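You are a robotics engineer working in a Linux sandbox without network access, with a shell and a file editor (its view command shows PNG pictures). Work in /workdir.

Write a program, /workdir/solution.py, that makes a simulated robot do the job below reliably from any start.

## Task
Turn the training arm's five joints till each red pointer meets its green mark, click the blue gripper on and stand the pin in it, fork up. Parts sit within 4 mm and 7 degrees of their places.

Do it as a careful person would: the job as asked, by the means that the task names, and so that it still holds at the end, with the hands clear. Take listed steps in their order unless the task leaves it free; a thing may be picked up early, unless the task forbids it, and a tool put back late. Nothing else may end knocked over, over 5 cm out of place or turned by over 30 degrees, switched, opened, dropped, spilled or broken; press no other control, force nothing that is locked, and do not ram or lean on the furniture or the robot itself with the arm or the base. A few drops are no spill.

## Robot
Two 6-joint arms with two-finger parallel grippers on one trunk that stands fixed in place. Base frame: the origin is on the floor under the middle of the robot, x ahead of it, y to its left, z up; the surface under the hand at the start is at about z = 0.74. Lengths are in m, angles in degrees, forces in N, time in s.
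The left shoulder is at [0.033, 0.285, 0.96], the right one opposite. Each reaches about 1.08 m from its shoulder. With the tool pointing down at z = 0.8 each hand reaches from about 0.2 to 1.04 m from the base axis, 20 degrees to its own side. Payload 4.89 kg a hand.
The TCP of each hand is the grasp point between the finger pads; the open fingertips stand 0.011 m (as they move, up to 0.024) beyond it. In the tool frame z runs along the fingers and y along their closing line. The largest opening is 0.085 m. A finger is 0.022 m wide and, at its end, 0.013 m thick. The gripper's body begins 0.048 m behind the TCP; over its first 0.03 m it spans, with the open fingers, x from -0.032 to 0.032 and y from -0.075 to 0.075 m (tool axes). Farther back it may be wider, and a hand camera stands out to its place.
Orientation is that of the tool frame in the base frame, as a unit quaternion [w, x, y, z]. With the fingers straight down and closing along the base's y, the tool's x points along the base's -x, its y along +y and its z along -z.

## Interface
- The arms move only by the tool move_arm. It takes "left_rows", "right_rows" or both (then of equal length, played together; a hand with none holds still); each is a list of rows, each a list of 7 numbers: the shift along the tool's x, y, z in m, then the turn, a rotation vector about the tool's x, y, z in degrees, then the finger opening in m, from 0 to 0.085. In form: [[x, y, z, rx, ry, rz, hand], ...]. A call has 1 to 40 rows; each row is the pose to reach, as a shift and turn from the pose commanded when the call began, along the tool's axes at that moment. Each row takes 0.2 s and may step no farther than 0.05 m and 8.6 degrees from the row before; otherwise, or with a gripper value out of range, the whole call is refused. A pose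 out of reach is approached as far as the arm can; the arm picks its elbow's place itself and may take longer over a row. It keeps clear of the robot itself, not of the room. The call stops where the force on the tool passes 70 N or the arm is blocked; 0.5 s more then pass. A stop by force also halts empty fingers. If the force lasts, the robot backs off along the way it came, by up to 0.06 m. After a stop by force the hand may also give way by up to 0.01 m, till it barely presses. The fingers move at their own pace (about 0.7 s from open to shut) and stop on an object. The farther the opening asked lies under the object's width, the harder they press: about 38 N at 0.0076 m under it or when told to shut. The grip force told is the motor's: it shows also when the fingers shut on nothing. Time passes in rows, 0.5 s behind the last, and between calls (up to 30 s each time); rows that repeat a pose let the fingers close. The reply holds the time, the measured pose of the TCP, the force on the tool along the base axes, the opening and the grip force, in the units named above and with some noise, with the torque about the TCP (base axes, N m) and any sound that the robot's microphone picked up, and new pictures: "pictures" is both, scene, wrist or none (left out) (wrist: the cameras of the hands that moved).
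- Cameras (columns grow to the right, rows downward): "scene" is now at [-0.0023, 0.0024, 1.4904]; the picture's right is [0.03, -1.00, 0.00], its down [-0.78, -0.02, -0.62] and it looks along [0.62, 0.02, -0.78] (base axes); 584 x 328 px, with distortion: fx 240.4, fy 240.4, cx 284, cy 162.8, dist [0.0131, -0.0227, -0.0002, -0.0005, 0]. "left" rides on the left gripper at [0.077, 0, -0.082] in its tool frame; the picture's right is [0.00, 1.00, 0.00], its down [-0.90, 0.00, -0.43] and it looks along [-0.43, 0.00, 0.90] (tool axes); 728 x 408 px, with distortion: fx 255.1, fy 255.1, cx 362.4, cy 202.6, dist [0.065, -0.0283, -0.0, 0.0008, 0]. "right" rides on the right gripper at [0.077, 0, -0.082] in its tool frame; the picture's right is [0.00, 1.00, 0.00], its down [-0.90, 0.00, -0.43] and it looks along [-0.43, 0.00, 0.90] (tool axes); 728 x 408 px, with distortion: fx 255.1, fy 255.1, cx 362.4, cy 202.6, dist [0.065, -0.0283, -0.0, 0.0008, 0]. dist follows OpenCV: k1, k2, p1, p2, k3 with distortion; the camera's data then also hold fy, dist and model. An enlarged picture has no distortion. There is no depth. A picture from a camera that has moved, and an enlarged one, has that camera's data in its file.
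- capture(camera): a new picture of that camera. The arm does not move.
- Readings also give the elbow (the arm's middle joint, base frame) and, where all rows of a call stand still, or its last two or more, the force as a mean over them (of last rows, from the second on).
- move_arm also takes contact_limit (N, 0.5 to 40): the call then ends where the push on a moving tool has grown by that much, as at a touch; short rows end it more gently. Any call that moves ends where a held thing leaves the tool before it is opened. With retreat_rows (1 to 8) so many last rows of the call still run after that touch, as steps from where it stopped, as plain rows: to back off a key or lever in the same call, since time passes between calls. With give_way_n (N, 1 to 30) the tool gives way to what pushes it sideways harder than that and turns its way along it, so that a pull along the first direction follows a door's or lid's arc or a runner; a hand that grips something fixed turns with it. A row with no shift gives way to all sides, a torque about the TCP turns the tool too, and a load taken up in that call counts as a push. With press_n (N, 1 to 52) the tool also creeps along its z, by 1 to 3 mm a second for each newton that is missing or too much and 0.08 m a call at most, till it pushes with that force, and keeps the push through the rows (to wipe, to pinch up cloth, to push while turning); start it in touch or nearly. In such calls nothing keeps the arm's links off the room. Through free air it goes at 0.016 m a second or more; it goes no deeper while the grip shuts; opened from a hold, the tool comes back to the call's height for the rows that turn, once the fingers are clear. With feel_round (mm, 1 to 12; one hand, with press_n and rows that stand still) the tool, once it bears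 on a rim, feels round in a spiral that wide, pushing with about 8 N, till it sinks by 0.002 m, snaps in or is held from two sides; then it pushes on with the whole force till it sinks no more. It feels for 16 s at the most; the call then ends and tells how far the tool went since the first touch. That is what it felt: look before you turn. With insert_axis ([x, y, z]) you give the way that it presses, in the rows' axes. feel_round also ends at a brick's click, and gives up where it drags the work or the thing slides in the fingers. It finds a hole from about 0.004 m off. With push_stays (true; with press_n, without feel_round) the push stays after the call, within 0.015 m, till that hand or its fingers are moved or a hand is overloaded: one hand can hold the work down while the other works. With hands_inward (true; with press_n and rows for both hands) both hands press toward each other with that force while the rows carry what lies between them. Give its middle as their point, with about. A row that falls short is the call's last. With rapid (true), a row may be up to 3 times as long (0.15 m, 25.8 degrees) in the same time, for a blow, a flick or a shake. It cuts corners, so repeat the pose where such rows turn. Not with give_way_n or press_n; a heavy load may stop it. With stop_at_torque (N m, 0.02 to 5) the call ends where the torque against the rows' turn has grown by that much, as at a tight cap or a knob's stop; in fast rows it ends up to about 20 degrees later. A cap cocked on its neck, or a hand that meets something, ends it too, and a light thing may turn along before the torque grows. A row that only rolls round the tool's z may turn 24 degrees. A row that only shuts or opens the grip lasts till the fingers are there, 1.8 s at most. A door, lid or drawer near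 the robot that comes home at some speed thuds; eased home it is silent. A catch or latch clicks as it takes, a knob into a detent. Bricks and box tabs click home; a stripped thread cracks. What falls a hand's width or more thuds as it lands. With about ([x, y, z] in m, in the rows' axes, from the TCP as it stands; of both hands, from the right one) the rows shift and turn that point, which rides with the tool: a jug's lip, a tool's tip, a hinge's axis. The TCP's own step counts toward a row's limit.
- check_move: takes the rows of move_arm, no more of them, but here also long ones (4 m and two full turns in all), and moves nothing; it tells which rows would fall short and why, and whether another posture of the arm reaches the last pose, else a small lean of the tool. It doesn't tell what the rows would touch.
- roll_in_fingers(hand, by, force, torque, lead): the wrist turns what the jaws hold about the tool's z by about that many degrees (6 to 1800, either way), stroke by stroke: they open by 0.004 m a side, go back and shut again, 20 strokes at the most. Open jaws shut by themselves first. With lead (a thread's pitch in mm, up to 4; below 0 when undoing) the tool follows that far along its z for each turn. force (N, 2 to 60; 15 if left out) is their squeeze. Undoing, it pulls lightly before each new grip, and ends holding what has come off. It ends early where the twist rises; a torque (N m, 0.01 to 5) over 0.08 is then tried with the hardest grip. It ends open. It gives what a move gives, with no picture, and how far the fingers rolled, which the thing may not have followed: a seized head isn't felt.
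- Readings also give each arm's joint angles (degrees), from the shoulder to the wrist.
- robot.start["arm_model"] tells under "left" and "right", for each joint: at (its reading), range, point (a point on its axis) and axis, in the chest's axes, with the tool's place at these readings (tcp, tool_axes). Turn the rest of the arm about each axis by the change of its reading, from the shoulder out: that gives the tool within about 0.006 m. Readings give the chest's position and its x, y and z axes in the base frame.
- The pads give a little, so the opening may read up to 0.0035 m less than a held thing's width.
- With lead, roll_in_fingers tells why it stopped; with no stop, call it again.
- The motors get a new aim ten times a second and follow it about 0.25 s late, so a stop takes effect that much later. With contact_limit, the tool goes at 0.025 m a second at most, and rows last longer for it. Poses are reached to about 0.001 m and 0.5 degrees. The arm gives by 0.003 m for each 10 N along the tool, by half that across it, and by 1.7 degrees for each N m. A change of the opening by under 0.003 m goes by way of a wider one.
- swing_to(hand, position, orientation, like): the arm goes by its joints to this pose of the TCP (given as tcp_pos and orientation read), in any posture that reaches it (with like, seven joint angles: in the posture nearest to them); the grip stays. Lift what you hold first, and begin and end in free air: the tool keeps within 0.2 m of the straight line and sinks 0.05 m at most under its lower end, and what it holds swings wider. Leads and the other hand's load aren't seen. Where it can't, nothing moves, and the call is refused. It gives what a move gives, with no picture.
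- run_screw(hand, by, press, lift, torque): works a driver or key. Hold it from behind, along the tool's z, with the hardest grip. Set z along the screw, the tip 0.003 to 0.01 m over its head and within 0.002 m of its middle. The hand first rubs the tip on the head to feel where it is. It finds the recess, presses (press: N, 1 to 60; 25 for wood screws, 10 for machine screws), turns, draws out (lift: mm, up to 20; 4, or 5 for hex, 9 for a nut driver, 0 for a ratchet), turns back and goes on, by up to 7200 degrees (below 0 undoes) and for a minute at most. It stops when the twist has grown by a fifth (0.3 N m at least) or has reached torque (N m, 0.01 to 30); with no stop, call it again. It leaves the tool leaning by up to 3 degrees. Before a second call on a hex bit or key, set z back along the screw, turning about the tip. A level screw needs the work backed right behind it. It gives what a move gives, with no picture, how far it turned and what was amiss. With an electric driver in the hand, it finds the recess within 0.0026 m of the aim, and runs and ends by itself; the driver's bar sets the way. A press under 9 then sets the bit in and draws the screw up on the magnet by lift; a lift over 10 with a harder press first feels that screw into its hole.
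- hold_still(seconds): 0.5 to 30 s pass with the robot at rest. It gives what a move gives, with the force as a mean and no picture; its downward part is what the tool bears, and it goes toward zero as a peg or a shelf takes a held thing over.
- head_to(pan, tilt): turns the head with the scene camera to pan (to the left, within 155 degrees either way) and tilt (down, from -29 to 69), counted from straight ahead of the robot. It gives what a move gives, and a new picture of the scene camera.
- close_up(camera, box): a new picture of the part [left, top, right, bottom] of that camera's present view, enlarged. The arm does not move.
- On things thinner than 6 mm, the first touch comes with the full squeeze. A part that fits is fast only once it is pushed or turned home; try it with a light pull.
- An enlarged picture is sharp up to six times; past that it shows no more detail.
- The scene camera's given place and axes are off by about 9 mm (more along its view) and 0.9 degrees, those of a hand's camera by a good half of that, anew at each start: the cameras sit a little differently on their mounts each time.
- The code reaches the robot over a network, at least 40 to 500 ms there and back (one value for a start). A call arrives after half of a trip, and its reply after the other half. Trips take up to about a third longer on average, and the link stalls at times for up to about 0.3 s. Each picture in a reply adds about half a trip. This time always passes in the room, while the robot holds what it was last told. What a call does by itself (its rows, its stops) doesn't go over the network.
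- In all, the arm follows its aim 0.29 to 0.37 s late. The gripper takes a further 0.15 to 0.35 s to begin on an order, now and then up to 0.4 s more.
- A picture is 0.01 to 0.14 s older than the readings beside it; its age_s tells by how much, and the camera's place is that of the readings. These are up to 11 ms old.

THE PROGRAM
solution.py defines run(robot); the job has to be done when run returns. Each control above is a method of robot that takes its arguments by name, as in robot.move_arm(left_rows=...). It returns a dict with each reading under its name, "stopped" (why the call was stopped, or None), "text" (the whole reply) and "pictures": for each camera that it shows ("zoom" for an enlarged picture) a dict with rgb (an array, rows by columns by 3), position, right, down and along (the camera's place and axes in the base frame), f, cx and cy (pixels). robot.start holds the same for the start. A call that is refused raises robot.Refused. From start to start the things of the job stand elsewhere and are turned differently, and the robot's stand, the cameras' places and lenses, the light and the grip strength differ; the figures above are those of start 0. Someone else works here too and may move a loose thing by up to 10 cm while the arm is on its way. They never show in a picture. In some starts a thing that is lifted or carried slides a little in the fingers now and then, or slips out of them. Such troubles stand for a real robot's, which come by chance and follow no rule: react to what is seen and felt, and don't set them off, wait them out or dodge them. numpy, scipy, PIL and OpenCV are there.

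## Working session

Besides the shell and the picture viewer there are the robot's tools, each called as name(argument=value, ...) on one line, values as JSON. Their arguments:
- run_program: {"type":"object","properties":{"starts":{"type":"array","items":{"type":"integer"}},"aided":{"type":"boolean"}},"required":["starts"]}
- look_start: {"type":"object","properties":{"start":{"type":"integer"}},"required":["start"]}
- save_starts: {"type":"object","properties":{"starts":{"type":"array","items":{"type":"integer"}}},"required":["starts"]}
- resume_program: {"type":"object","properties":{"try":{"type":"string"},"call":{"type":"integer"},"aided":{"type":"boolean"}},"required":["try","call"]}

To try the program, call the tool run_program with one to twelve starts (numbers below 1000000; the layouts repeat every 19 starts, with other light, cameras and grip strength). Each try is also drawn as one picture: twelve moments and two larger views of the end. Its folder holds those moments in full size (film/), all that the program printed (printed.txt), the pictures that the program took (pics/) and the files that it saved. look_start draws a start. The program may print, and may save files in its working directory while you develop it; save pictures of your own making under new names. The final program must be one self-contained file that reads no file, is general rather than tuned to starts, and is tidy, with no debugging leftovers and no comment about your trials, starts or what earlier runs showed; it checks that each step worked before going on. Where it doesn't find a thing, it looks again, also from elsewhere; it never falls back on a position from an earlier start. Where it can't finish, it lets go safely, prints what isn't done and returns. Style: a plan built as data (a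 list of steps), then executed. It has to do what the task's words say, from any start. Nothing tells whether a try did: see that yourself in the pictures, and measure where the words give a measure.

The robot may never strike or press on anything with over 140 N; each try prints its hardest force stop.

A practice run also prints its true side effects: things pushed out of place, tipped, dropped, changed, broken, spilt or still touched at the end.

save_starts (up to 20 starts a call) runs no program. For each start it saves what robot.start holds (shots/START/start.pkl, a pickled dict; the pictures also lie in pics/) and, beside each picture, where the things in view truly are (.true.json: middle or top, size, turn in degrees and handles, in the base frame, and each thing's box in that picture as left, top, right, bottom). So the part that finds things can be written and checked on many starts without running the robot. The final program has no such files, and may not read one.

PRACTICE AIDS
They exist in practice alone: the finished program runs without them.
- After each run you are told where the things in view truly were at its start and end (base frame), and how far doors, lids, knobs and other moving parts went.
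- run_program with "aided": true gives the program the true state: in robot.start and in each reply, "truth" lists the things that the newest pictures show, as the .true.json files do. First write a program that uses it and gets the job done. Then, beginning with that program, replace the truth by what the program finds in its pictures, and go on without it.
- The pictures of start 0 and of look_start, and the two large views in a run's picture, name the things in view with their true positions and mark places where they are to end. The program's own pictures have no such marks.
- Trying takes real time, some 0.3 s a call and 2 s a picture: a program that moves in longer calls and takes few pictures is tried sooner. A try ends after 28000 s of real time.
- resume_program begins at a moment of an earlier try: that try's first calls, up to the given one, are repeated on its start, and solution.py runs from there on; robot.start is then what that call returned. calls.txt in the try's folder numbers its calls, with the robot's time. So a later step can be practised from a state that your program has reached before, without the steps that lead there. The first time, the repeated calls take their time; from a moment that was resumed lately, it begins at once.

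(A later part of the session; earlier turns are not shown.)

run_program(starts=[14,16,17,18], aided=true)

```text
start 14: the program ran to its end; ended at 1607 s after 638 calls; force stops 0; side effects: none; picture: runs/022_start14/film.png
truly, at the start (base frame, m): sample clevis pin middle [0.631, 0.195, 0.778], turned -89.0 degrees; blue gripper middle [0.518, -0.14, 0.759], turned 4.0 degrees; training arm wrist middle [0.64, 0.196, 0.875], turned to 120.0 degrees (shut 120.0, open 0.0); training arm flange middle [0.667, 0.221, 0.854], turned to 90.0 degrees (shut 90.0, open 0.0); training arm forearm middle [0.627, 0.128, 0.908], turned to -60.0 degrees (shut -60.0, open 0.0); black pin block middle [0.631, 0.195, 0.749], turned -113.0 degrees; leaflet middle [0.835, -0.289, 0.873], turned -95.0 degrees; training arm upper link middle [0.597, 0.041, 0.888], turned to 60.0 degrees (shut 60.0, open 0.0); training arm turret middle [0.604, -0.009, 0.807], turned to -45.0 degrees (shut -45.0, open 0.0)
truly, at the end (base frame, m): sample clevis pin middle [0.392, 0.043, 0.749], turned -71.0 degrees; blue gripper middle [0.488, -0.036, 0.963], turned -77.0 degrees
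truly, parts that move: training arm wrist turns from 120 (shut) to 0 (open) degrees: 120 at the start, -0.9 to 120.2 on the way, -0.3 at the end; training arm flange turns from 90 (shut) to 0 (open) degrees: 90 at the start, -0.4 to 90.4 on the way, 0.1 at the end; training arm forearm turns from -60 (shut) to 0 (open) degrees: -60 at the start, -60.1 to 0.8 on the way, 0.2 at the end; training arm upper link turns from 60 (shut) to 0 (open) degrees: 60 at the start, -20 to 60.2 on the way, -20 at the end; training arm turret turns from -45 (shut) to 0 (open) degrees: -45 at the start, -45 to 12.5 on the way, 12.5 at the end
While trying to stand the pin in the gripper: the pin is no longer where it was.
While trying to read the joints: there is no free place to look at the training arm from.
While trying to read the joints: there is no free place to look at the training arm from.
While trying to read the joints: there is no free place to look at the training arm from.
While trying to read the joints: there is no free place to look at the training arm from.
Not done: read the joints; stand the pin in the gripper.

start 16: the program ran to its end; ended at 4044 s after 2452 calls; force stops 0; side effects: arm pin on the floor; picture: runs/022_start16/film.png
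truly, at the start (base frame, m): sample clevis pin middle [0.566, 0.211, 0.778], turned -42.0 degrees; blue gripper middle [0.371, -0.135, 0.759], turned 110.0 degrees; training arm flange middle [0.617, 0.171, 0.854], turned to 90.0 degrees (shut 90.0, open 0.0); training arm wrist middle [0.59, 0.146, 0.875], turned to 120.0 degrees (shut 120.0, open 0.0); training arm upper link middle [0.547, -0.009, 0.888], turned to 60.0 degrees (shut 60.0, open 0.0); training arm forearm middle [0.577, 0.078, 0.908], turned to -60.0 degrees (shut -60.0, open 0.0); black pin block middle [0.566, 0.211, 0.749], turned -66.0 degrees; training arm turret middle [0.554, -0.059, 0.807], turned to -45.0 degrees (shut -45.0, open 0.0); leaflet middle [0.734, -0.22, 0.873], turned -111.0 degrees
truly, at the end (base frame, m): sample clevis pin middle [-0.345, -0.362, 0.009], turned -141.0 degrees; blue gripper middle [0.435, -0.016, 0.955], turned -90.0 degrees; gold cover disc middle [0.425, 0.65, 0.744], turned -90.0 degrees
truly, parts that move: training arm flange turns from 90 (shut) to 0 (open) degrees: 90 at the start, 0.1 to 90.1 on the way, 0.1 at the end; training arm wrist turns from 120 (shut) to 0 (open) degrees: 120 at the start, -0.4 to 120.2 on the way, -0.4 at the end; training arm upper link turns from 60 (shut) to 0 (open) degrees: 60 at the start, -0.4 to 60.1 on the way, -0.1 at the end; training arm forearm turns from -60 (shut) to 0 (open) degrees: -60 at the start, -60 to 0.7 on the way, 0.7 at the end; training arm turret turns from -45 (shut) to 0 (open) degrees: -45 at the start, -45 to 1.2 on the way, -0.1 at the end
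While trying to stand the pin in the gripper: there is no room to grip the pin.
While trying to stand the pin in the gripper: the pin is not to be seen.
While trying to stand the pin in the gripper: the pin is not to be seen.
While trying to stand the pin in the gripper: the pin is not to be seen.
Not done: stand the pin in the gripper.

start 17: the program ran to its end; ended at 3934 s after 9727 calls; force stops 0; side effects: arm gripper on the floor; picture: runs/022_start17/film.png
truly, at the start (base frame, m): sample clevis pin middle [0.572, 0.236, 0.778], turned -47.0 degrees; blue gripper middle [0.433, -0.283, 0.759], turned -52.0 degrees; training arm forearm middle [0.527, 0.078, 0.908], turned to -60.0 degrees (shut -60.0, open 0.0); training arm wrist middle [0.54, 0.146, 0.875], turned to 120.0 degrees (shut 120.0, open 0.0); leaflet middle [0.644, -0.291, 0.873], turned -106.0 degrees; training arm flange middle [0.567, 0.172, 0.854], turned to 90.0 degrees (shut 90.0, open 0.0); training arm upper link middle [0.497, -0.009, 0.888], turned to 60.0 degrees (shut 60.0, open 0.0); training arm turret middle [0.504, -0.059, 0.807], turned to -45.0 degrees (shut -45.0, open 0.0); black pin block middle [0.572, 0.236, 0.749], turned -71.0 degrees
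truly, at the end (base frame, m): sample clevis pin middle [0.572, 0.236, 0.778], turned -47.0 degrees; blue gripper middle [0.269, -0.819, 0.019], turned -118.0 degrees; gold cover disc middle [0.375, 0.65, 0.744], turned -90.0 degrees
truly, parts that move: training arm forearm turns from -60 (shut) to 0 (open) degrees: -60 at the start, -60 to 0.7 on the way, 0.5 at the end; training arm wrist turns from 120 (shut) to 0 (open) degrees: 120 at the start, -0.1 to 120.2 on the way, 0.5 at the end; training arm flange turns from 90 (shut) to 0 (open) degrees: 90 at the start, -0.6 to 90.5 on the way, -0.3 at the end; training arm upper link turns from 60 (shut) to 0 (open) degrees: 60 at the start, -1 to 60.3 on the way, -0.9 at the end; training arm turret turns from -45 (shut) to 0 (open) degrees: -45 at the start, -45 to 1 on the way, -0.2 at the end
While trying to click the blue gripper on: the blue gripper is not to be seen.
While trying to click the blue gripper on: the right hand was stopped on its way.
While trying to click the blue gripper on: the right hand was stopped on its way.
While trying to click the blue gripper on: the right hand was stopped on its way.
Not done: click the blue gripper on; stand the pin in the gripper.

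start 18: the program ran to its end; ended at 2576 s after 1327 calls; force stops 0; side effects: arm gripper was dropped, not set down; picture: runs/022_start18/film.png
truly, at the start (base frame, m): sample clevis pin middle [0.508, 0.163, 0.778], turned -93.0 degrees; blue gripper middle [0.519, -0.226, 0.759], turned 125.0 degrees; training arm forearm middle [0.577, 0.028, 0.908], turned to -60.0 degrees (shut -60.0, open 0.0); training arm wrist middle [0.59, 0.096, 0.875], turned to 120.0 degrees (shut 120.0, open 0.0); training arm flange middle [0.617, 0.121, 0.854], turned to 90.0 degrees (shut 90.0, open 0.0); training arm upper link middle [0.547, -0.059, 0.888], turned to 60.0 degrees (shut 60.0, open 0.0); training arm turret middle [0.554, -0.109, 0.807], turned to -45.0 degrees (shut -45.0, open 0.0); black pin block middle [0.508, 0.163, 0.749], turned -117.0 degrees; leaflet middle [0.804, -0.299, 0.873], turned -92.0 degrees
truly, at the end (base frame, m): sample clevis pin middle [0.344, -0.092, 0.749], turned 176.0 degrees; blue gripper middle [0.929, 0.366, 0.761], turned -102.0 degrees; gold cover disc middle [0.425, 0.6, 0.744], turned -90.0 degrees
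truly, parts that move: training arm forearm turns from -60 (shut) to 0 (open) degrees: -60 at the start, -60 to 2.1 on the way, 0.3 at the end; training arm wrist turns from 120 (shut) to 0 (open) degrees: 120 at the start, -0.9 to 120.2 on the way, -0.2 at the end; training arm flange turns from 90 (shut) to 0 (open) degrees: 90 at the start, -0.3 to 90.1 on the way, -0.2 at the end; training arm upper link turns from 60 (shut) to 0 (open) degrees: 60 at the start, -0.5 to 60 on the way, -0.2 at the end; training arm turret turns from -45 (shut) to 0 (open) degrees: -45 at the start, -45 to 1.3 on the way, -0.2 at the end
While trying to click the blue gripper on: the right hand was stopped on its way.
While trying to stand the pin in the gripper: there is no room to grip the pin.
While trying to stand the pin in the gripper: the fingers touched something on their way in.
The blue gripper does not sit in its place.
While trying to click the blue gripper on: the blue gripper is not to be seen.
While trying to click the blue gripper on: the blue gripper is not to be seen.
While trying to click the blue gripper on: the blue gripper is not to be seen.
Not done: click the blue gripper on; stand the pin in the gripper.
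```

```bash
cd /workdir; ls; ls runs | tail -20; wc -l src/*.py; cat build.sh
```

```text
build.sh
dev
pics
runs
shots
solution.py
src
start0
tab.py
018_start1
018_start15
018_start2
018_start4
018_start5
018_start6
019_start5
020_start11
020_start12
020_start13
020_start3
020_start5
020_start7
020_start8
020_start9
021_start13
022_start14
022_start16
022_start17
022_start18
  287 src/a_shapes.py
  220 src/b_vision.py
  127 src/c_find.py
  232 src/d_hand.py
  758 src/e_job.py
 1624 total
#!/bin/sh
cd /workdir
cat src/*.py "$@" > solution.py
python3 -c "import ast;ast.parse(open('solution.py').read())" && wc -l solution.py
```

```bash
cd /workdir; cat src/a_shapes.py
```

```text
"""Turn the training arm to its marks, click the blue gripper on and stand the pin in it.

Things are measured by fitting their outlines to the edges in enlarged pictures.
Poses are 4 x 4 matrices in metres; shapes are given in millimetres.
"""
from collections import Counter, namedtuple
from dataclasses import dataclass
from functools import cache
from itertools import islice, product

import cv2
import numpy as np
from numpy.linalg import inv, norm
from scipy.optimize import least_squares
from scipy.sparse.csgraph import dijkstra
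from scipy.spatial.transform import Rotation


class Stuck(Exception):
    """A step cannot be carried out."""


# ---------------------------------------------------------------- poses

X, Y, Z = np.eye(3)
MM = 0.001


def shift(offset):
    pose = np.eye(4)
    pose[:3, 3] = offset
    return pose


def pose_of(vector):
    """The pose for a shift followed by a rotation vector in degrees."""
    pose = shift(vector[:3])
    pose[:3, :3] = cv2.Rodrigues(np.radians(np.array(vector[3:], float)))[0]
    return pose


def vector_of(pose):
    return np.r_[pose[:3, 3], np.degrees(Rotation.from_matrix(pose[:3, :3]).as_rotvec())]


def turn(axis, degrees):
    return pose_of([0, 0, 0, *(axis * degrees)])


def moved(pose, points):
    return np.asarray(points, float) @ pose[:3, :3].T + pose[:3, 3]


def apart(a, b):
    """Distance and angle between two poses."""
    step = vector_of(inv(a) @ b)
    return norm(step[:3]), norm(step[3:])


def line(start, end, step=0.02, degrees=5.0):
    """Poses along the straight way from start to end, without the start."""
    way = vector_of(inv(start) @ end)
    count = int(max(1, np.ceil(norm(way[:3]) / step), np.ceil(norm(way[3:]) / degrees)))
    return [start @ pose_of(way * k / count) for k in range(1, count + 1)]


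def backed(tool, distance):
    return tool @ shift(-distance * Z)


def tilt_of(tool):
    """Degrees by which a tool leans from pointing straight down."""
    return np.degrees(np.arccos(np.clip(-tool[2, 2], -1, 1)))


DOWN = turn(Y, 180)


def awkwardness(tools):
    """How far tool poses are from the handiest: straight down, with the camera towards the robot."""
    return max(map(tilt_of, tools)) + sum(0.1 * tilt_of(tool) + 0.05 * apart(DOWN, tool)[1] for tool in tools)


# ---------------------------------------------------------------- shapes

# A solid is the unit cylinder or cube under an affine map. `edges` names those that show well:
# "side", "top", "foot" and, only where they stand against the background, "outline".
# "arch" keeps only those on a cylinder's -x half. `bevel` is the radius to which a cuboid's edges are rounded.
Solid = namedtuple("Solid", "round map edges bevel")


def _solid(is_round, half_x, half_y, low, high, edges, at, bevel=0.0):
    stretch = np.diag([half_x * MM, half_y * MM, (high - low) / 2 * MM, 1])
    return Solid(is_round, shift(np.r_[at, (low + high) / 2] * MM) @ stretch, edges.split(), bevel * MM)


def cylinder(radius, low, high, edges="", at=(0, 0)):
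    return _solid(True, radius, radius, low, high, edges, at)


def cuboid(half_x, half_y, low, high, edges="", at=(0, 0), bevel=0.0):
    return _solid(False, half_x, half_y, low, high, edges, at, bevel)


def placed(solids, pose):
    return [solid._replace(map=pose @ solid.map) for solid in solids]


def surface(solids, spacing=0.006):
    """Points spread over the solids' surfaces."""
    clouds = []
    for solid in solids:
        counts = np.ceil(2 * norm(solid.map[:3, :3], axis=0) / spacing).astype(int) + 1
        grid = np.stack(np.meshgrid(*(np.linspace(-1, 1, n) for n in counts)), -1).reshape(-1, 3)
        grid = grid[np.abs(grid).max(1) == 1]
        if solid.round:
            grid[:, :2] *= (np.abs(grid[:, :2]).max(1) / (norm(grid[:, :2], axis=1) + 1e-9))[:, None]
        clouds.append(moved(solid.map, grid))
    return np.vstack(clouds)


def _housing(radius, dial, height):
    solids = [cylinder(radius, -14, 15, "side"), cylinder(dial, 15, 18.6, "top foot"),
              cylinder(radius - 4, -18, -14)]
    return placed(solids, shift(height * MM * Z) @ turn(Y, 90))


def _hub(radius):
    return placed([cylinder(radius, -16, 15, "side"), cylinder(radius - 4, 15, 20)], turn(Y, 90))


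def _prong(x):
    plate = [cylinder(5.5, x - 2, x + 2, "side top foot arch"), cylinder(1.4, x - 2, x + 2, "top foot")]
    return [cuboid(2, 5.5, 52, 62.4, "side", (x, 0))] + placed(plate, shift(0.0624 * Z) @ turn(Y, 90))


# The training arm from the base plate outwards; x of a link runs along its hinge.
LINKS = [
    [cuboid(64.5, 64.5, 0, 8.2, "top"), cylinder(47.9, 8, 20, "top"), cylinder(31, 20, 40),
     cylinder(14, 40, 80)]
    + [cylinder(4.65, 8.2, 13.6, "side outline", at) for at in product((-53, 53), repeat=2)],
    _housing(25, 36.8, 0),
    _hub(23) + [cylinder(14, 0, 120, "side")] + _housing(22, 33.9, 120),
    _hub(20) + [cylinder(12, 0, 120, "side")] + _housing(19, 30.9, 120),
    _hub(17) + [cylinder(12.5, 0, 33, "side"), cylinder(18.5, 33, 36, "top foot"),
                cylinder(11, 36, 44, "side")],
    [cuboid(10.3, 16.8, 44.1, 57.7, "outline", bevel=1.6), cuboid(6, 6, 58, 67, "outline", bevel=1.1)],
]
JOINTS = ["turret", "shoulder", "elbow", "wrist", "flange"]
SHOULDER_HEIGHT = 0.0959
# Joint angles count from where the pointer meets its mark. The leaflet's first picture
# serves as the first guess at them.
LEAFLET_ANGLES = (-45.0, 60.0, -60.0, 120.0, 90.0)
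MARKS = np.zeros(5)


def link_poses(base, angles):
    turret = base @ turn(Z, angles[0] + 180) @ shift(SHOULDER_HEIGHT * Z)
    upper = turret @ shift((0.04, 0, 0)) @ turn(X, angles[1] - 30)
    fore = upper @ shift((0.04, 0, 0.12)) @ turn(X, angles[2] + 150)
    wrist = fore @ shift((0.04, 0, 0.12)) @ turn(X, angles[3] - 120)
    return [base, turret, upper, fore, wrist, wrist @ turn(Z, angles[4])]


def arm_solids(base, angles, links=range(6)):
    poses = link_poses(base, angles)
    return [solid for k in links for solid in placed(LINKS[k], poses[k])]


# How a thing is gripped: its widths across x and y (0 where it is not), the height above which
# the fingertips stay, the leans of the tool from its z, and how far the tips reach past that axis.
Grip = namedtuple("Grip", "widths pinch leans bites")


@dataclass(eq=False)
class Part:
    name: str
    solids: list
    size: tuple        # of the box round it, which stands on its origin
    seat: np.ndarray   # its place on the flange
    depth: float       # how far it sinks into that
    clicks: bool
    grip: Grip
    rests: list        # the ways it can lie on a table, the usual one first

    def middle(self, pose):
        return moved(pose, self.size[2] / 2 * Z)


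GRIPPER = Part(
    "blue gripper",
    [cuboid(20.9, 12.4, 0, 21.8, "outline", bevel=1.3), cuboid(12.25, 10.3, 21.8, 37.3, "side top"),
     cuboid(3.3, 5.8, 21.8, 27.6, "side top", (15.5, 0)),
     cuboid(3.3, 5.8, 21.8, 27.6, "side top", (-15.5, 0)), cylinder(7.8, 37.3, 37.32, "top")],
    (0.0418, 0.0248, 0.0373), shift(0.058 * Z) @ turn(Z, 90), 0.009, True,
    Grip((0.042, 0.025), 0.005, range(-180, 180, 15), (0.014, 0.008, 0.002)),
    [np.eye(4), pose_of([0, 0.015, 0.0122, 90, 0, 0]), pose_of([-0.015, 0, 0.0207, 0, 90, 0]),
     pose_of([0, 0, 0.0373, 180, 0, 0])])
PIN = Part(
    "pin",
    [cylinder(6, 1, 16.5, "side foot"), cylinder(9, 16.9, 20.7, "side top foot"),
     cylinder(6.6, 23, 28, "side"), cylinder(8.8, 30.3, 37.7, "side top foot"),
     cylinder(5.5, 40, 47, "side"), cylinder(8.7, 48.5, 52, "side foot")] + _prong(5.5) + _prong(-5.5),
    (0.018, 0.018, 0.068), GRIPPER.seat @ shift(0.022 * Z), 0.0155, False,
    Grip((0.018, 0.018), 0.028, range(-90, 91, 15), (0.014, 0.006, 0.003, 0.001)),
    [np.eye(4), pose_of([-0.034, 0, 0.009, 0, 90, 0]) @ turn(Z, 90)])

# Where the training arm is gripped: a link, a frame on that, and the grip in that frame.
Handle = namedtuple("Handle", "link frame grip")
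FOREARM_GRIP = Grip((0.024, 0), 0.052, np.r_[-120:-59:7.5, 60:121:7.5], (0.014, 0.009))
FOREARM = [Handle(3, np.eye(4), FOREARM_GRIP),
           Handle(3, shift(0.01 * Z) @ turn(Z, 40), FOREARM_GRIP),
           Handle(4, turn(Y, 90), Grip((0, 0.034), -0.01, range(-75, 76, 15), (0.012,)))]
FLANGE = [Handle(5, np.eye(4), Grip((0.021, 0.034), 0.042, range(-90, 91, 15), (0.014,)))]
CAPPED_FLANGE = [Handle(5, GRIPPER.seat, GRIPPER.grip)]
STROKES = (65, 65, 65, 65, 100)   # the most that each joint is turned with one grip

HOLES = (0, -30, 30)
HOLE_FLOOR = 0.004
BLOCK = [cuboid(49.9, 30, 0, 18, "side top")] + [
    cylinder(6.5, 18, 18.02, "top", (x, 0)) for x in HOLES[1:]]


def fingertip(opening):
    """How far the fingertips stand beyond the TCP."""
    return 0.011 + 0.013 * np.sqrt(max(0.0, 1 - (opening / 0.085) ** 2))


def finger_solids(opening):
    half, tip = opening / 2 / MM, fingertip(opening) / MM
    return [solid for side in (-1, 1) for solid in (
        cuboid(11, 6.5, tip - 36, tip, at=(0, side * (half + 6.5))),
        cuboid(15, 16, -60, tip - 36, at=(0, side * (half + 16))))]


# The gripper's body, its stem, the hand camera and the plug opposite.
HAND_BODY = [cuboid(32, 75, -90, -48), cuboid(42, 42, -200, -80), cuboid(36, 22, -125, -70, at=(72, 0)),
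             cuboid(16, 20, -122, -80, at=(-52, 0))]
BENCH = [(0.2, 0.45, 0.74), (0.2, -0.5, 0.74), (1.05, 0, 0.74), (0.9, 0, 1.0)]
TRUNK = [cuboid(90, 150, 800, 1550)]


Grasp = namedtuple("Grasp", "tool width doubt")


def grasps(grip, twist=0.0):
    """Tool poses in the frame of the gripped thing; narrow and deep ones are least in doubt."""
    for yaw, lean, bite in product((0, 90, 180, 270), grip.leans, grip.bites):
        width = grip.widths[1 - yaw // 90 % 2]
        if width:
            height = grip.pinch + np.abs(turn(Y, lean)[2, [2, 0]]) @ (bite, 0.011)
            tool = shift(height * Z) @ turn(Z, yaw + twist) @ turn(Y, lean) @ DOWN
            yield Grasp(backed(tool, fingertip(width) - bite), width, 400 * width - 3000 * bite)


def is_lying(pose):
    return abs(pose[2, 2]) < 0.5


def roll_of(pose):
    """By how many degrees a lying thing has rolled from having one of its sides up."""
    return (np.degrees(np.arctan2(pose[2, 1], pose[2, 0])) + 45) % 90 - 45 if is_lying(pose) else 0.0


def is_upright(pose):
    return pose[2, 2] > 0.99


def footprint(part, pose):
    """A frame under the middle of the part as it lies, in the part's own frame, and the part's size along it."""
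    middle = shift(part.size[2] / 2 * Z) @ turn(Z, roll_of(pose))
    upward = (pose @ middle)[2, :3]
    order = np.roll(range(3), 2 - np.abs(upward).argmax())
    axes, size = np.eye(4), np.array(part.size)[order]
    axes[:3, :3] = np.eye(3)[:, order] * np.sign(upward[order[2]]) ** np.array([1, 0, 1])
    return middle @ axes @ shift(-size[2] / 2 * Z), size


def part_grasps(part, pose):
    """The part's usual grasps, and makeshift ones across whatever sides of it stand upright."""
    yield from grasps(part.grip, roll_of(pose))
    frame, size = footprint(part, pose)
    for grasp, share in product(grasps(Grip(size.tolist()[:2], 0.003, range(-60, 61, 15), (0.008,))), (0, -0.3, 0.3)):
        aside = np.cross(grasp.tool[:3, 1], Z) * size * share
        yield Grasp(frame @ shift(aside) @ grasp.tool, grasp.width, grasp.doubt + 60 + 50 * abs(share))
```

```bash
cd /workdir; cat src/b_vision.py src/c_find.py
```

```text
# ---------------------------------------------------------------- fitting shapes to pictures

def _strokes(start, end, size, step):
    """Points along a straight edge, short of its corners, and their direction."""
    start, end = np.array(start, float), np.array(end, float)
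    count = max(2, int(norm((end - start) * size) / step))
    margin = min(0.15, 1 / count)
    return start + np.outer(np.linspace(margin, 1 - margin, count), end - start), np.tile(end - start, (count, 1))


def edge_points(solid, eye, step):
    """The edges of a solid that face the eye: points and tangents in its unit coordinates."""
    eye = moved(inv(solid.map), eye)
    size = norm(solid.map[:3, :3], axis=0)
    found = [(np.zeros((0, 3)), np.zeros((0, 3)))]
    if solid.round:
        if "side" in solid.edges and norm(eye[:2]) > 1.05:
            for sign in (-1, 1):
                a = np.arctan2(eye[1], eye[0]) + sign * np.arccos(1 / norm(eye[:2]))
                found.append(_strokes([np.cos(a), np.sin(a), -1], [np.cos(a), np.sin(a), 1], size, step))
        a = np.linspace(0, 2 * np.pi, max(12, int(2 * np.pi * size[0] / step)), endpoint=False)
        ring = np.c_[np.cos(a), np.sin(a), 0 * a]
        wall = ring @ eye > 1
        for name, end in (("top", 1), ("foot", -1)):
            face = eye[2] * end > 1
            seen = (wall | face) & (name in solid.edges) | (wall ^ face) & ("outline" in solid.edges)
            found.append((ring[seen] + end * Z, np.cross(Z, ring[seen])))
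        if "arch" in solid.edges:
            found = [(points[points[:, 0] < 0], tangents[points[:, 0] < 0]) for points, tangents in found]
    else:
        core = 1 - solid.bevel / size
        for axis, u, v in product(range(3), (-1, 1), (-1, 1)):
            signs, along = np.roll([0.0, u, v], axis), np.eye(3)[axis] * core
            faces = np.sum(signs * eye > core)
            name = ("foot", "side", "top")[int(signs[2]) + 1]
            if faces and name in solid.edges or faces == 1 and "outline" in solid.edges:
                across = np.abs(np.cross(along, (eye - signs * core) * size))
                middle = signs * (core + (1 - core) * across / norm(across))
                found.append(_strokes(middle - along, middle + along, size, step))
    return np.vstack([f[0] for f in found]), np.vstack([f[1] for f in found])


def hidden(points, eye, solids, owners=-1):
    """Which points lie behind a solid other than their owner."""
    behind = np.zeros(len(points), bool)
    length = norm(points - eye, axis=1)
    for index, solid in enumerate(solids):
        unit = inv(solid.map)
        origin, rays = moved(unit, eye), (points - eye) @ unit[:3, :3].T + 1e-12
        first, second = (-1 - origin) / rays, (1 - origin) / rays
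        enter, leave = np.minimum(first, second), np.maximum(first, second)
        if solid.round:
            a, b = (rays[:, :2] ** 2).sum(1), rays[:, :2] @ origin[:2]
            root = np.sqrt(np.maximum(b * b - a * (origin[:2] @ origin[:2] - 1), 0))
            enter[:, :2], leave[:, :2] = ((-b - root) / a)[:, None], ((-b + root) / a)[:, None]
        enter, leave = enter.max(1), leave.min(1)
        behind |= (enter < leave) & (leave > 0) & (enter < 1 - 0.0004 / length) & (owners != index)
    return behind


def camera_pose(picture):
    pose = shift(picture["position"])
    pose[:3, :3] = Rotation.from_matrix(
        np.column_stack([picture[axis] for axis in ("right", "down", "along")])).as_matrix()
    return pose


Edges = namedtuple("Edges", "owner unit pixel normal scale")


class View:
    """An enlarged picture. `mount` corrects its camera's given pose; `cover` are solids in the way."""

    def __init__(self, picture, mount, cover=()):
        self.rgb = np.ascontiguousarray(picture["rgb"])
        self.focal, self.centre = picture["f"], np.array([picture["cx"], picture["cy"]]) - 0.5
        self.given, self.cover = camera_pose(picture), list(cover)
        self.pose = self.given @ pose_of(mount)
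        self.tones = np.sqrt(self.rgb.astype(np.float32) * 255)
        self.soft = cv2.GaussianBlur(self.tones, (0, 0), 0.9)
        self.flows = {}

    def pixels(self, points):
        local = (points - self.pose[:3, 3]) @ self.pose[:3, :3]
        return local[..., :2] / np.maximum(local[..., 2:], 1e-3) * self.focal + self.centre

    def scale(self, points):
        """Pixels per metre at the points."""
        return self.focal / np.maximum((points - self.pose[:3, 3]) @ self.pose[:3, 2], 1e-3)

    def on_level(self, pixels, height):
        """Where the rays through the pixels meet a level plane."""
        flat = (np.asarray(pixels, float) - self.centre) / self.focal
        rays = flat @ self.pose[:3, :2].T + self.pose[:3, 2]
        return self.pose[:3, 3] + rays * (height - self.pose[2, 3]) / np.minimum(rays[..., 2:], -1e-3)

    def inside(self, pixels):
        return ((pixels > 4) & (pixels < np.array(self.rgb.shape[1::-1]) - 5)).all(-1)

    def edges(self, solids, step):
        """The solids' edges as they would show in this picture."""
        eye = self.pose[:3, 3]
        found = [edge_points(solid, eye, step) for solid in solids]
        owner = np.concatenate([np.full(len(f[0]), k) for k, f in enumerate(found)])
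        unit, tangent = np.vstack([f[0] for f in found]), np.vstack([f[1] for f in found])
        points = on_solids(solids, owner, unit)
        pixel = self.pixels(points)
        along = self.pixels(on_solids(solids, owner, unit + 0.01 * tangent)) - pixel
        normal = along[:, ::-1] * (-1, 1) / (norm(along, axis=1, keepdims=True) + 1e-12)
        seen = self.inside(pixel) & ~hidden(points, eye, solids + self.cover, owner)
        return Edges(owner[seen], unit[seen], pixel[seen], normal[seen], self.scale(points)[seen])

    def nearest(self, edges, reach):
        """For each edge point, the offset in pixels to the likeliest edge in the picture, and its weight."""
        reach = np.maximum(reach * edges.scale, 2.0)[:, None]
        steps = np.arange(-np.ceil(reach.max()) - 2, np.ceil(reach.max()) + 3)
        across = edges.pixel[:, None] + steps[:, None] * edges.normal[:, None]
        along = (edges.normal[:, ::-1] * (1, -1))[:, None]
        profile = sum(sampled(self.soft, across + k * along) for k in (-2, 0, 2)) / 3
        slope = norm(profile[:, 2:] - profile[:, :-2], axis=2)
        before, at, after = slope[:, :-2], slope[:, 1:-1], slope[:, 2:]
        offset = steps[2:-2] + 0.5 * (before - after) / np.minimum(before - 2 * at + after, -1e-6)
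        peak = (at >= before) & (at > after) & (at > 6) & (np.abs(offset) < reach)
        merit = np.where(peak, np.sqrt(at) * np.exp(-(steps[2:-2] / reach) ** 2), 0)
        best = np.arange(len(merit)), merit.argmax(1)
        return np.where(peak, offset, 0)[best], np.where(peak, np.minimum(at / 25, 1), 0)[best]

    def flow(self, blur):
        """The direction of the picture's edges as a doubled angle, of length 1 where they are clear."""
        if blur not in self.flows:
            soft = cv2.GaussianBlur(self.tones, (0, 0), 0.8 * blur + 0.5)
            gx, gy = (cv2.Sobel(soft, -1, *order) * blur / 4 for order in ((1, 0), (0, 1)))
            xx, yy, xy = (gx * gx).sum(2), (gy * gy).sum(2), (gx * gy).sum(2)
            self.flows[blur] = np.dstack([xx - yy, 2 * xy]) / (xx + yy + 15 ** 2)[..., None]
        return self.flows[blur]

    def best_slide(self, edges, span, grain):
        """The slide in pixels, within span, that lays the edges best on the picture's, and its score."""
        if len(edges.pixel) < 10:
            return np.zeros(2), 0.0
        scale = np.median(edges.scale)
        blur = max(1, int(grain * scale))
        steps = np.arange(-int(span * scale / blur), int(span * scale / blur) + 1) * float(blur)
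        slides = np.stack(np.meshgrid(steps, steps), -1).reshape(-1, 2)
        some = np.linspace(0, len(edges.pixel) - 1, min(len(edges.pixel), 250)).astype(int)
        nx, ny = edges.normal[some].T
        flow = sampled(self.flow(blur), edges.pixel[some, None] + slides, cv2.BORDER_CONSTANT)
        scores = np.einsum("psk,kp->s", flow, np.array([nx * nx - ny * ny, 2 * nx * ny])) / len(some)
        return slides[scores.argmax()], float(scores.max())


def sampled(image, pixels, border=cv2.BORDER_REPLICATE):
    return cv2.remap(image, pixels.astype(np.float32), None, cv2.INTER_LINEAR, borderMode=border)


def on_solids(solids, owner, unit):
    maps = np.array([solid.map for solid in solids])[owner]
    return np.einsum("nij,nj->ni", maps[:, :3, :3], unit) + maps[:, :3, 3]


FINE = (0.003, 0.002, 0.0015, 0.001, 0.0007)
WIDER = (0.006, 0.004) + FINE


def fit(model, spread, views, spans=(), reaches=FINE, step=0.002):
    """The changes, of about the given spread, with which model(changes) matches the views best.

    The model returns solids and may move the views' cameras. Each of the spans first
    slides the whole outline by up to that far; the reaches then bound the search per point.
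    """
    spread = np.array(spread, float)
    free = np.flatnonzero(spread)
    changes = np.zeros(len(spread))
    for span, reach in [(span, 0.003) for span in spans] + [(0, reach) for reach in reaches]:
        solids = model(changes)
        matches = []
        for view in views:
            edges = view.edges(solids, step)
            if len(edges.pixel):
                if span:
                    edges = edges._replace(pixel=edges.pixel + view.best_slide(edges, span, span / 20)[0])
                offset, weight = view.nearest(edges, reach)
                matches.append((view, edges, edges.pixel + offset[:, None] * edges.normal, weight))
        if not matches:
            break

        def misses(trial):
            shapes = model(trial)
            return np.concatenate([
                ((view.pixels(on_solids(shapes, e.owner, e.unit)) - target) * e.normal).sum(1) / e.scale
                for view, e, target, _ in matches])

        miss, strength = misses(changes), np.concatenate([match[3] for match in matches])
        slopes = np.column_stack([misses(changes + nudge) - miss for nudge in np.diag(spread / 1000)[free]]) * 1000
        prior, move = changes[free] / spread[free], np.zeros(len(free))
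        for _ in range(6):
            weight = strength / (1 + ((miss + slopes @ move) / (span / 2 or reach / 3)) ** 2) ** 2 / MM ** 2
            move = -np.linalg.solve(slopes.T @ (slopes * weight[:, None]) + np.eye(len(free)),
                                    slopes.T @ (weight * miss) + prior)
        changes[free] += move * spread[free]
    model(changes)
    return changes


def support(solids, views, others=(), step=0.0015):
    """The share of the solids' visible edges that the pictures bear out; low if they hardly show."""
    hits = []
    for view in views:
        edges = view.edges(solids + unlined(others), step)
        if len(edges.pixel):
            offset, weight = view.nearest(edges, 0.001)
            hits += list((weight > 0) & (np.abs(offset) < np.maximum(0.0005 * edges.scale, 0.8)))
    return sum(hits) / (len(hits) + 10)


def unlined(solids):
    """The solids as mere cover, with no edges to match."""
    return [solid._replace(edges=[]) for solid in solids]


# ---------------------------------------------------------------- finding things

def colour_mask(view, colour):
    rgb = cv2.GaussianBlur(view.rgb, (0, 0), 0.8).astype(np.float32) / 255
    hue, saturation, value = cv2.split(cv2.cvtColor(rgb, cv2.COLOR_RGB2HSV))
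    bench = (2 * rgb[..., 1] > 1.09 * (rgb[..., 0] + rgb[..., 2])) & (hue > 60) & (hue < 190)
    if colour == "black":
        return ~bench & (saturation < 0.35) & (value < 0.62 * np.median(value[bench] if bench.any() else value))
    return {"orange": (hue > 10) & (hue < 34) & (saturation > 0.5),
            "blue": (hue > 195) & (hue < 245) & (saturation > 0.45), "bench": bench}[colour]


def silhouette(view, solids, height):
    """The pixels in which the solids hide the level at that height, and a rim round them."""
    rows, columns = view.rgb.shape[:2]
    pixels = np.stack(np.meshgrid(np.arange(0, columns, 2), np.arange(0, rows, 2)), -1)
    mask = hidden(view.on_level(pixels.reshape(-1, 2), height), view.pose[:3, 3], solids)
    return cv2.dilate(cv2.resize(mask.reshape(pixels.shape[:2]).astype(np.uint8), (columns, rows)), np.ones((5, 5))) > 0


def spots(view, colour, height, least, most):
    """Where patches of that colour and about that size lie, if they are at that height."""
    mask = cv2.morphologyEx(colour_mask(view, colour).astype(np.uint8), cv2.MORPH_CLOSE, np.ones((3, 3)))
    _, _, stats, centres = cv2.connectedComponentsWithStats(mask)
    places = view.on_level(centres[1:], height)
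    sizes = np.sqrt(stats[1:, cv2.CC_STAT_AREA]) / view.scale(places)
    return places[(sizes > least) & (sizes < most)]


def specks(view, height, known):
    """Places on a level where something small and full of corners lies amid the green, the loneliest first."""
    span = int(0.03 * view.scale(view.on_level(view.centre, height)))
    red, green, blue = cv2.split(view.soft)
    free = (~silhouette(view, known + view.cover, height - 0.01)).astype(np.float32)
    window = (3 * span, 3 * span)
    share = cv2.blur(free * (green > np.maximum(red, blue) + 3), window) / (cv2.blur(free, window) + 0.02)
    gx, gy = (cv2.Sobel(green, -1, *order) * free for order in ((1, 0), (0, 1)))
    xx, yy, xy = (cv2.GaussianBlur(term, (0, 0), span / 2) for term in (gx * gx, gy * gy, gx * gy))
    corners = (xx + yy - np.hypot(xx - yy, 2 * xy)) * free * (share > 0.5)
    rows, columns = np.nonzero((corners == cv2.dilate(corners, np.ones((2 * span, 2 * span)))) & (corners > 150))
    return view.on_level(np.c_[columns, rows][np.argsort(-share[rows, columns])], height)


def likeliest(view, solids, poses, span, others=()):
    """The poses, each slid on its level by up to span to suit the picture, the best first."""
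    rated = []
    for pose in poses:
        edges = view.edges(placed(solids, pose) + unlined(others), span / 8)
        slide, score = view.best_slide(edges, span, span / 12)
        foot = pose[:3, 3]
        rated.append((score, shift(view.on_level(view.pixels(foot) + slide, foot[2]) - foot) @ pose))
    return [pose for score, pose in sorted(rated, key=lambda pair: -pair[0]) if score > 0]


def fitted(solids, pose, views, spread, others=(), frame=None, **options):
    """The pose that suits the views best. The spread applies along and about the frame's axes."""
    frame = shift(pose[:3, 3]) if frame is None else frame

    def changed(changes):
        return frame @ pose_of(changes) @ inv(frame) @ pose

    return changed(fit(lambda changes: placed(solids, changed(changes)) + unlined(others), spread, views,
                       step=0.001, **options))


ON_LEVEL = (0.004, 0.004, 0, 0, 0, 6)
FAINT, SURE = 0.28, 0.6   # shares of a thing's edges that show


def best_of(solids, poses, views, others):
    """The pose that the views bear out best, and how well."""
    matches = [(pose, support(placed(solids, pose), views, others)) for pose in poses]
    return max(matches, key=lambda match: match[1], default=(None, 0.0))


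def best_match(view, solids, poses, span, others=()):
    """The best pose on the level near one of the given, and how well the picture bears it out."""
    likely = likeliest(view, solids, poses, span, others)[:3 + len(poses) // 20]
    poses = [fitted(solids, pose, [view], ON_LEVEL, others) for pose in likely]
    if solids is PIN.solids:
        poses += [fitted(solids, pose @ turn(Z, roll), [view], (0, 0, 0, 0, 0, 15), others, pose)
                  for pose in poses if is_lying(pose) for roll in range(-90, 90, 30)]
    return best_of(solids, poses, [view], others)


def propped(part, pose, views, others):
    """The pose refitted in height and tilt too, as the part may rest on the edge of something."""
    middle = shift(part.middle(pose))
    for _ in range(2):
        pose = fitted(part.solids, pose, views, (0.002, 0.002, 0.004, 5, 5, 5), others, middle, reaches=WIDER)
    return pose


def turned_about(place, rest=np.eye(4), whole=360):
    return [shift(place) @ turn(Z, yaw) @ rest for yaw in range(0, whole, 12)]


def arm_guesses(view, table):
    """Poses of the training arm's base, taking each orange patch for its shoulder's cap."""
    cap = moved(link_poses(np.eye(4), LEAFLET_ANGLES)[2], (0.02, 0, 0))
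    return [shift(spot) @ turn(Z, yaw) @ shift(-cap)
            for spot in spots(view, "orange", table + cap[2], 0.015, 0.05) for yaw in range(-36, 37, 12)]


def leaflet_walls(view, bench, table, known):
    """Points on upright walls over and behind the lower edges of tall, bright things such as the leaflets."""
    light = cv2.blur(view.rgb.mean(2), (3, 3))
    rows, columns = np.nonzero(((bench[5:-3] > bench[4:-4]) & (light[:-8] > 1.15 * light[8:]))[:, ::4])
    feet = view.on_level(np.c_[4 * columns, rows + 5], table)
    feet = feet[~hidden(feet, view.pose[:3, 3], known)]
    walls = feet[:, None] + np.outer(np.arange(0, 0.3, 0.015), Z)
    if len(walls):
        walls = walls[sampled(bench, view.pixels(walls[:, 1:12])).mean(1) < 0.1]
    in_a_row = (norm(walls[:, None, 0] - walls[:, 0], axis=2) < 0.05).sum(1) > 4
    behind = [walls[in_a_row][::3, ::2] + depth * X for depth in (0.06, 0.12, 0.18)]
    return np.vstack([wall.reshape(-1, 3) for wall in [walls[in_a_row]] + behind])


def surroundings(view, base, known):
    """Points on the leaflets and on a wall along the far edge of the bench."""
    bench, table = cv2.medianBlur(colour_mask(view, "bench").astype(np.uint8), 5), base[2, 3]
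    far_edge = view.on_level(np.c_[np.arange(bench.shape[1]), bench.argmax(0)][bench.any(0)], table)
    far = max(np.percentile(far_edge[:, 0], 70) if len(far_edge) else 0, base[0, 3] + 0.3) - 0.01
    back_wall = list(product([far], np.arange(-0.7, 0.9, 0.03), table + np.arange(0, 0.6, 0.03)))
    return np.vstack([leaflet_walls(view, bench, table, known), back_wall])
```

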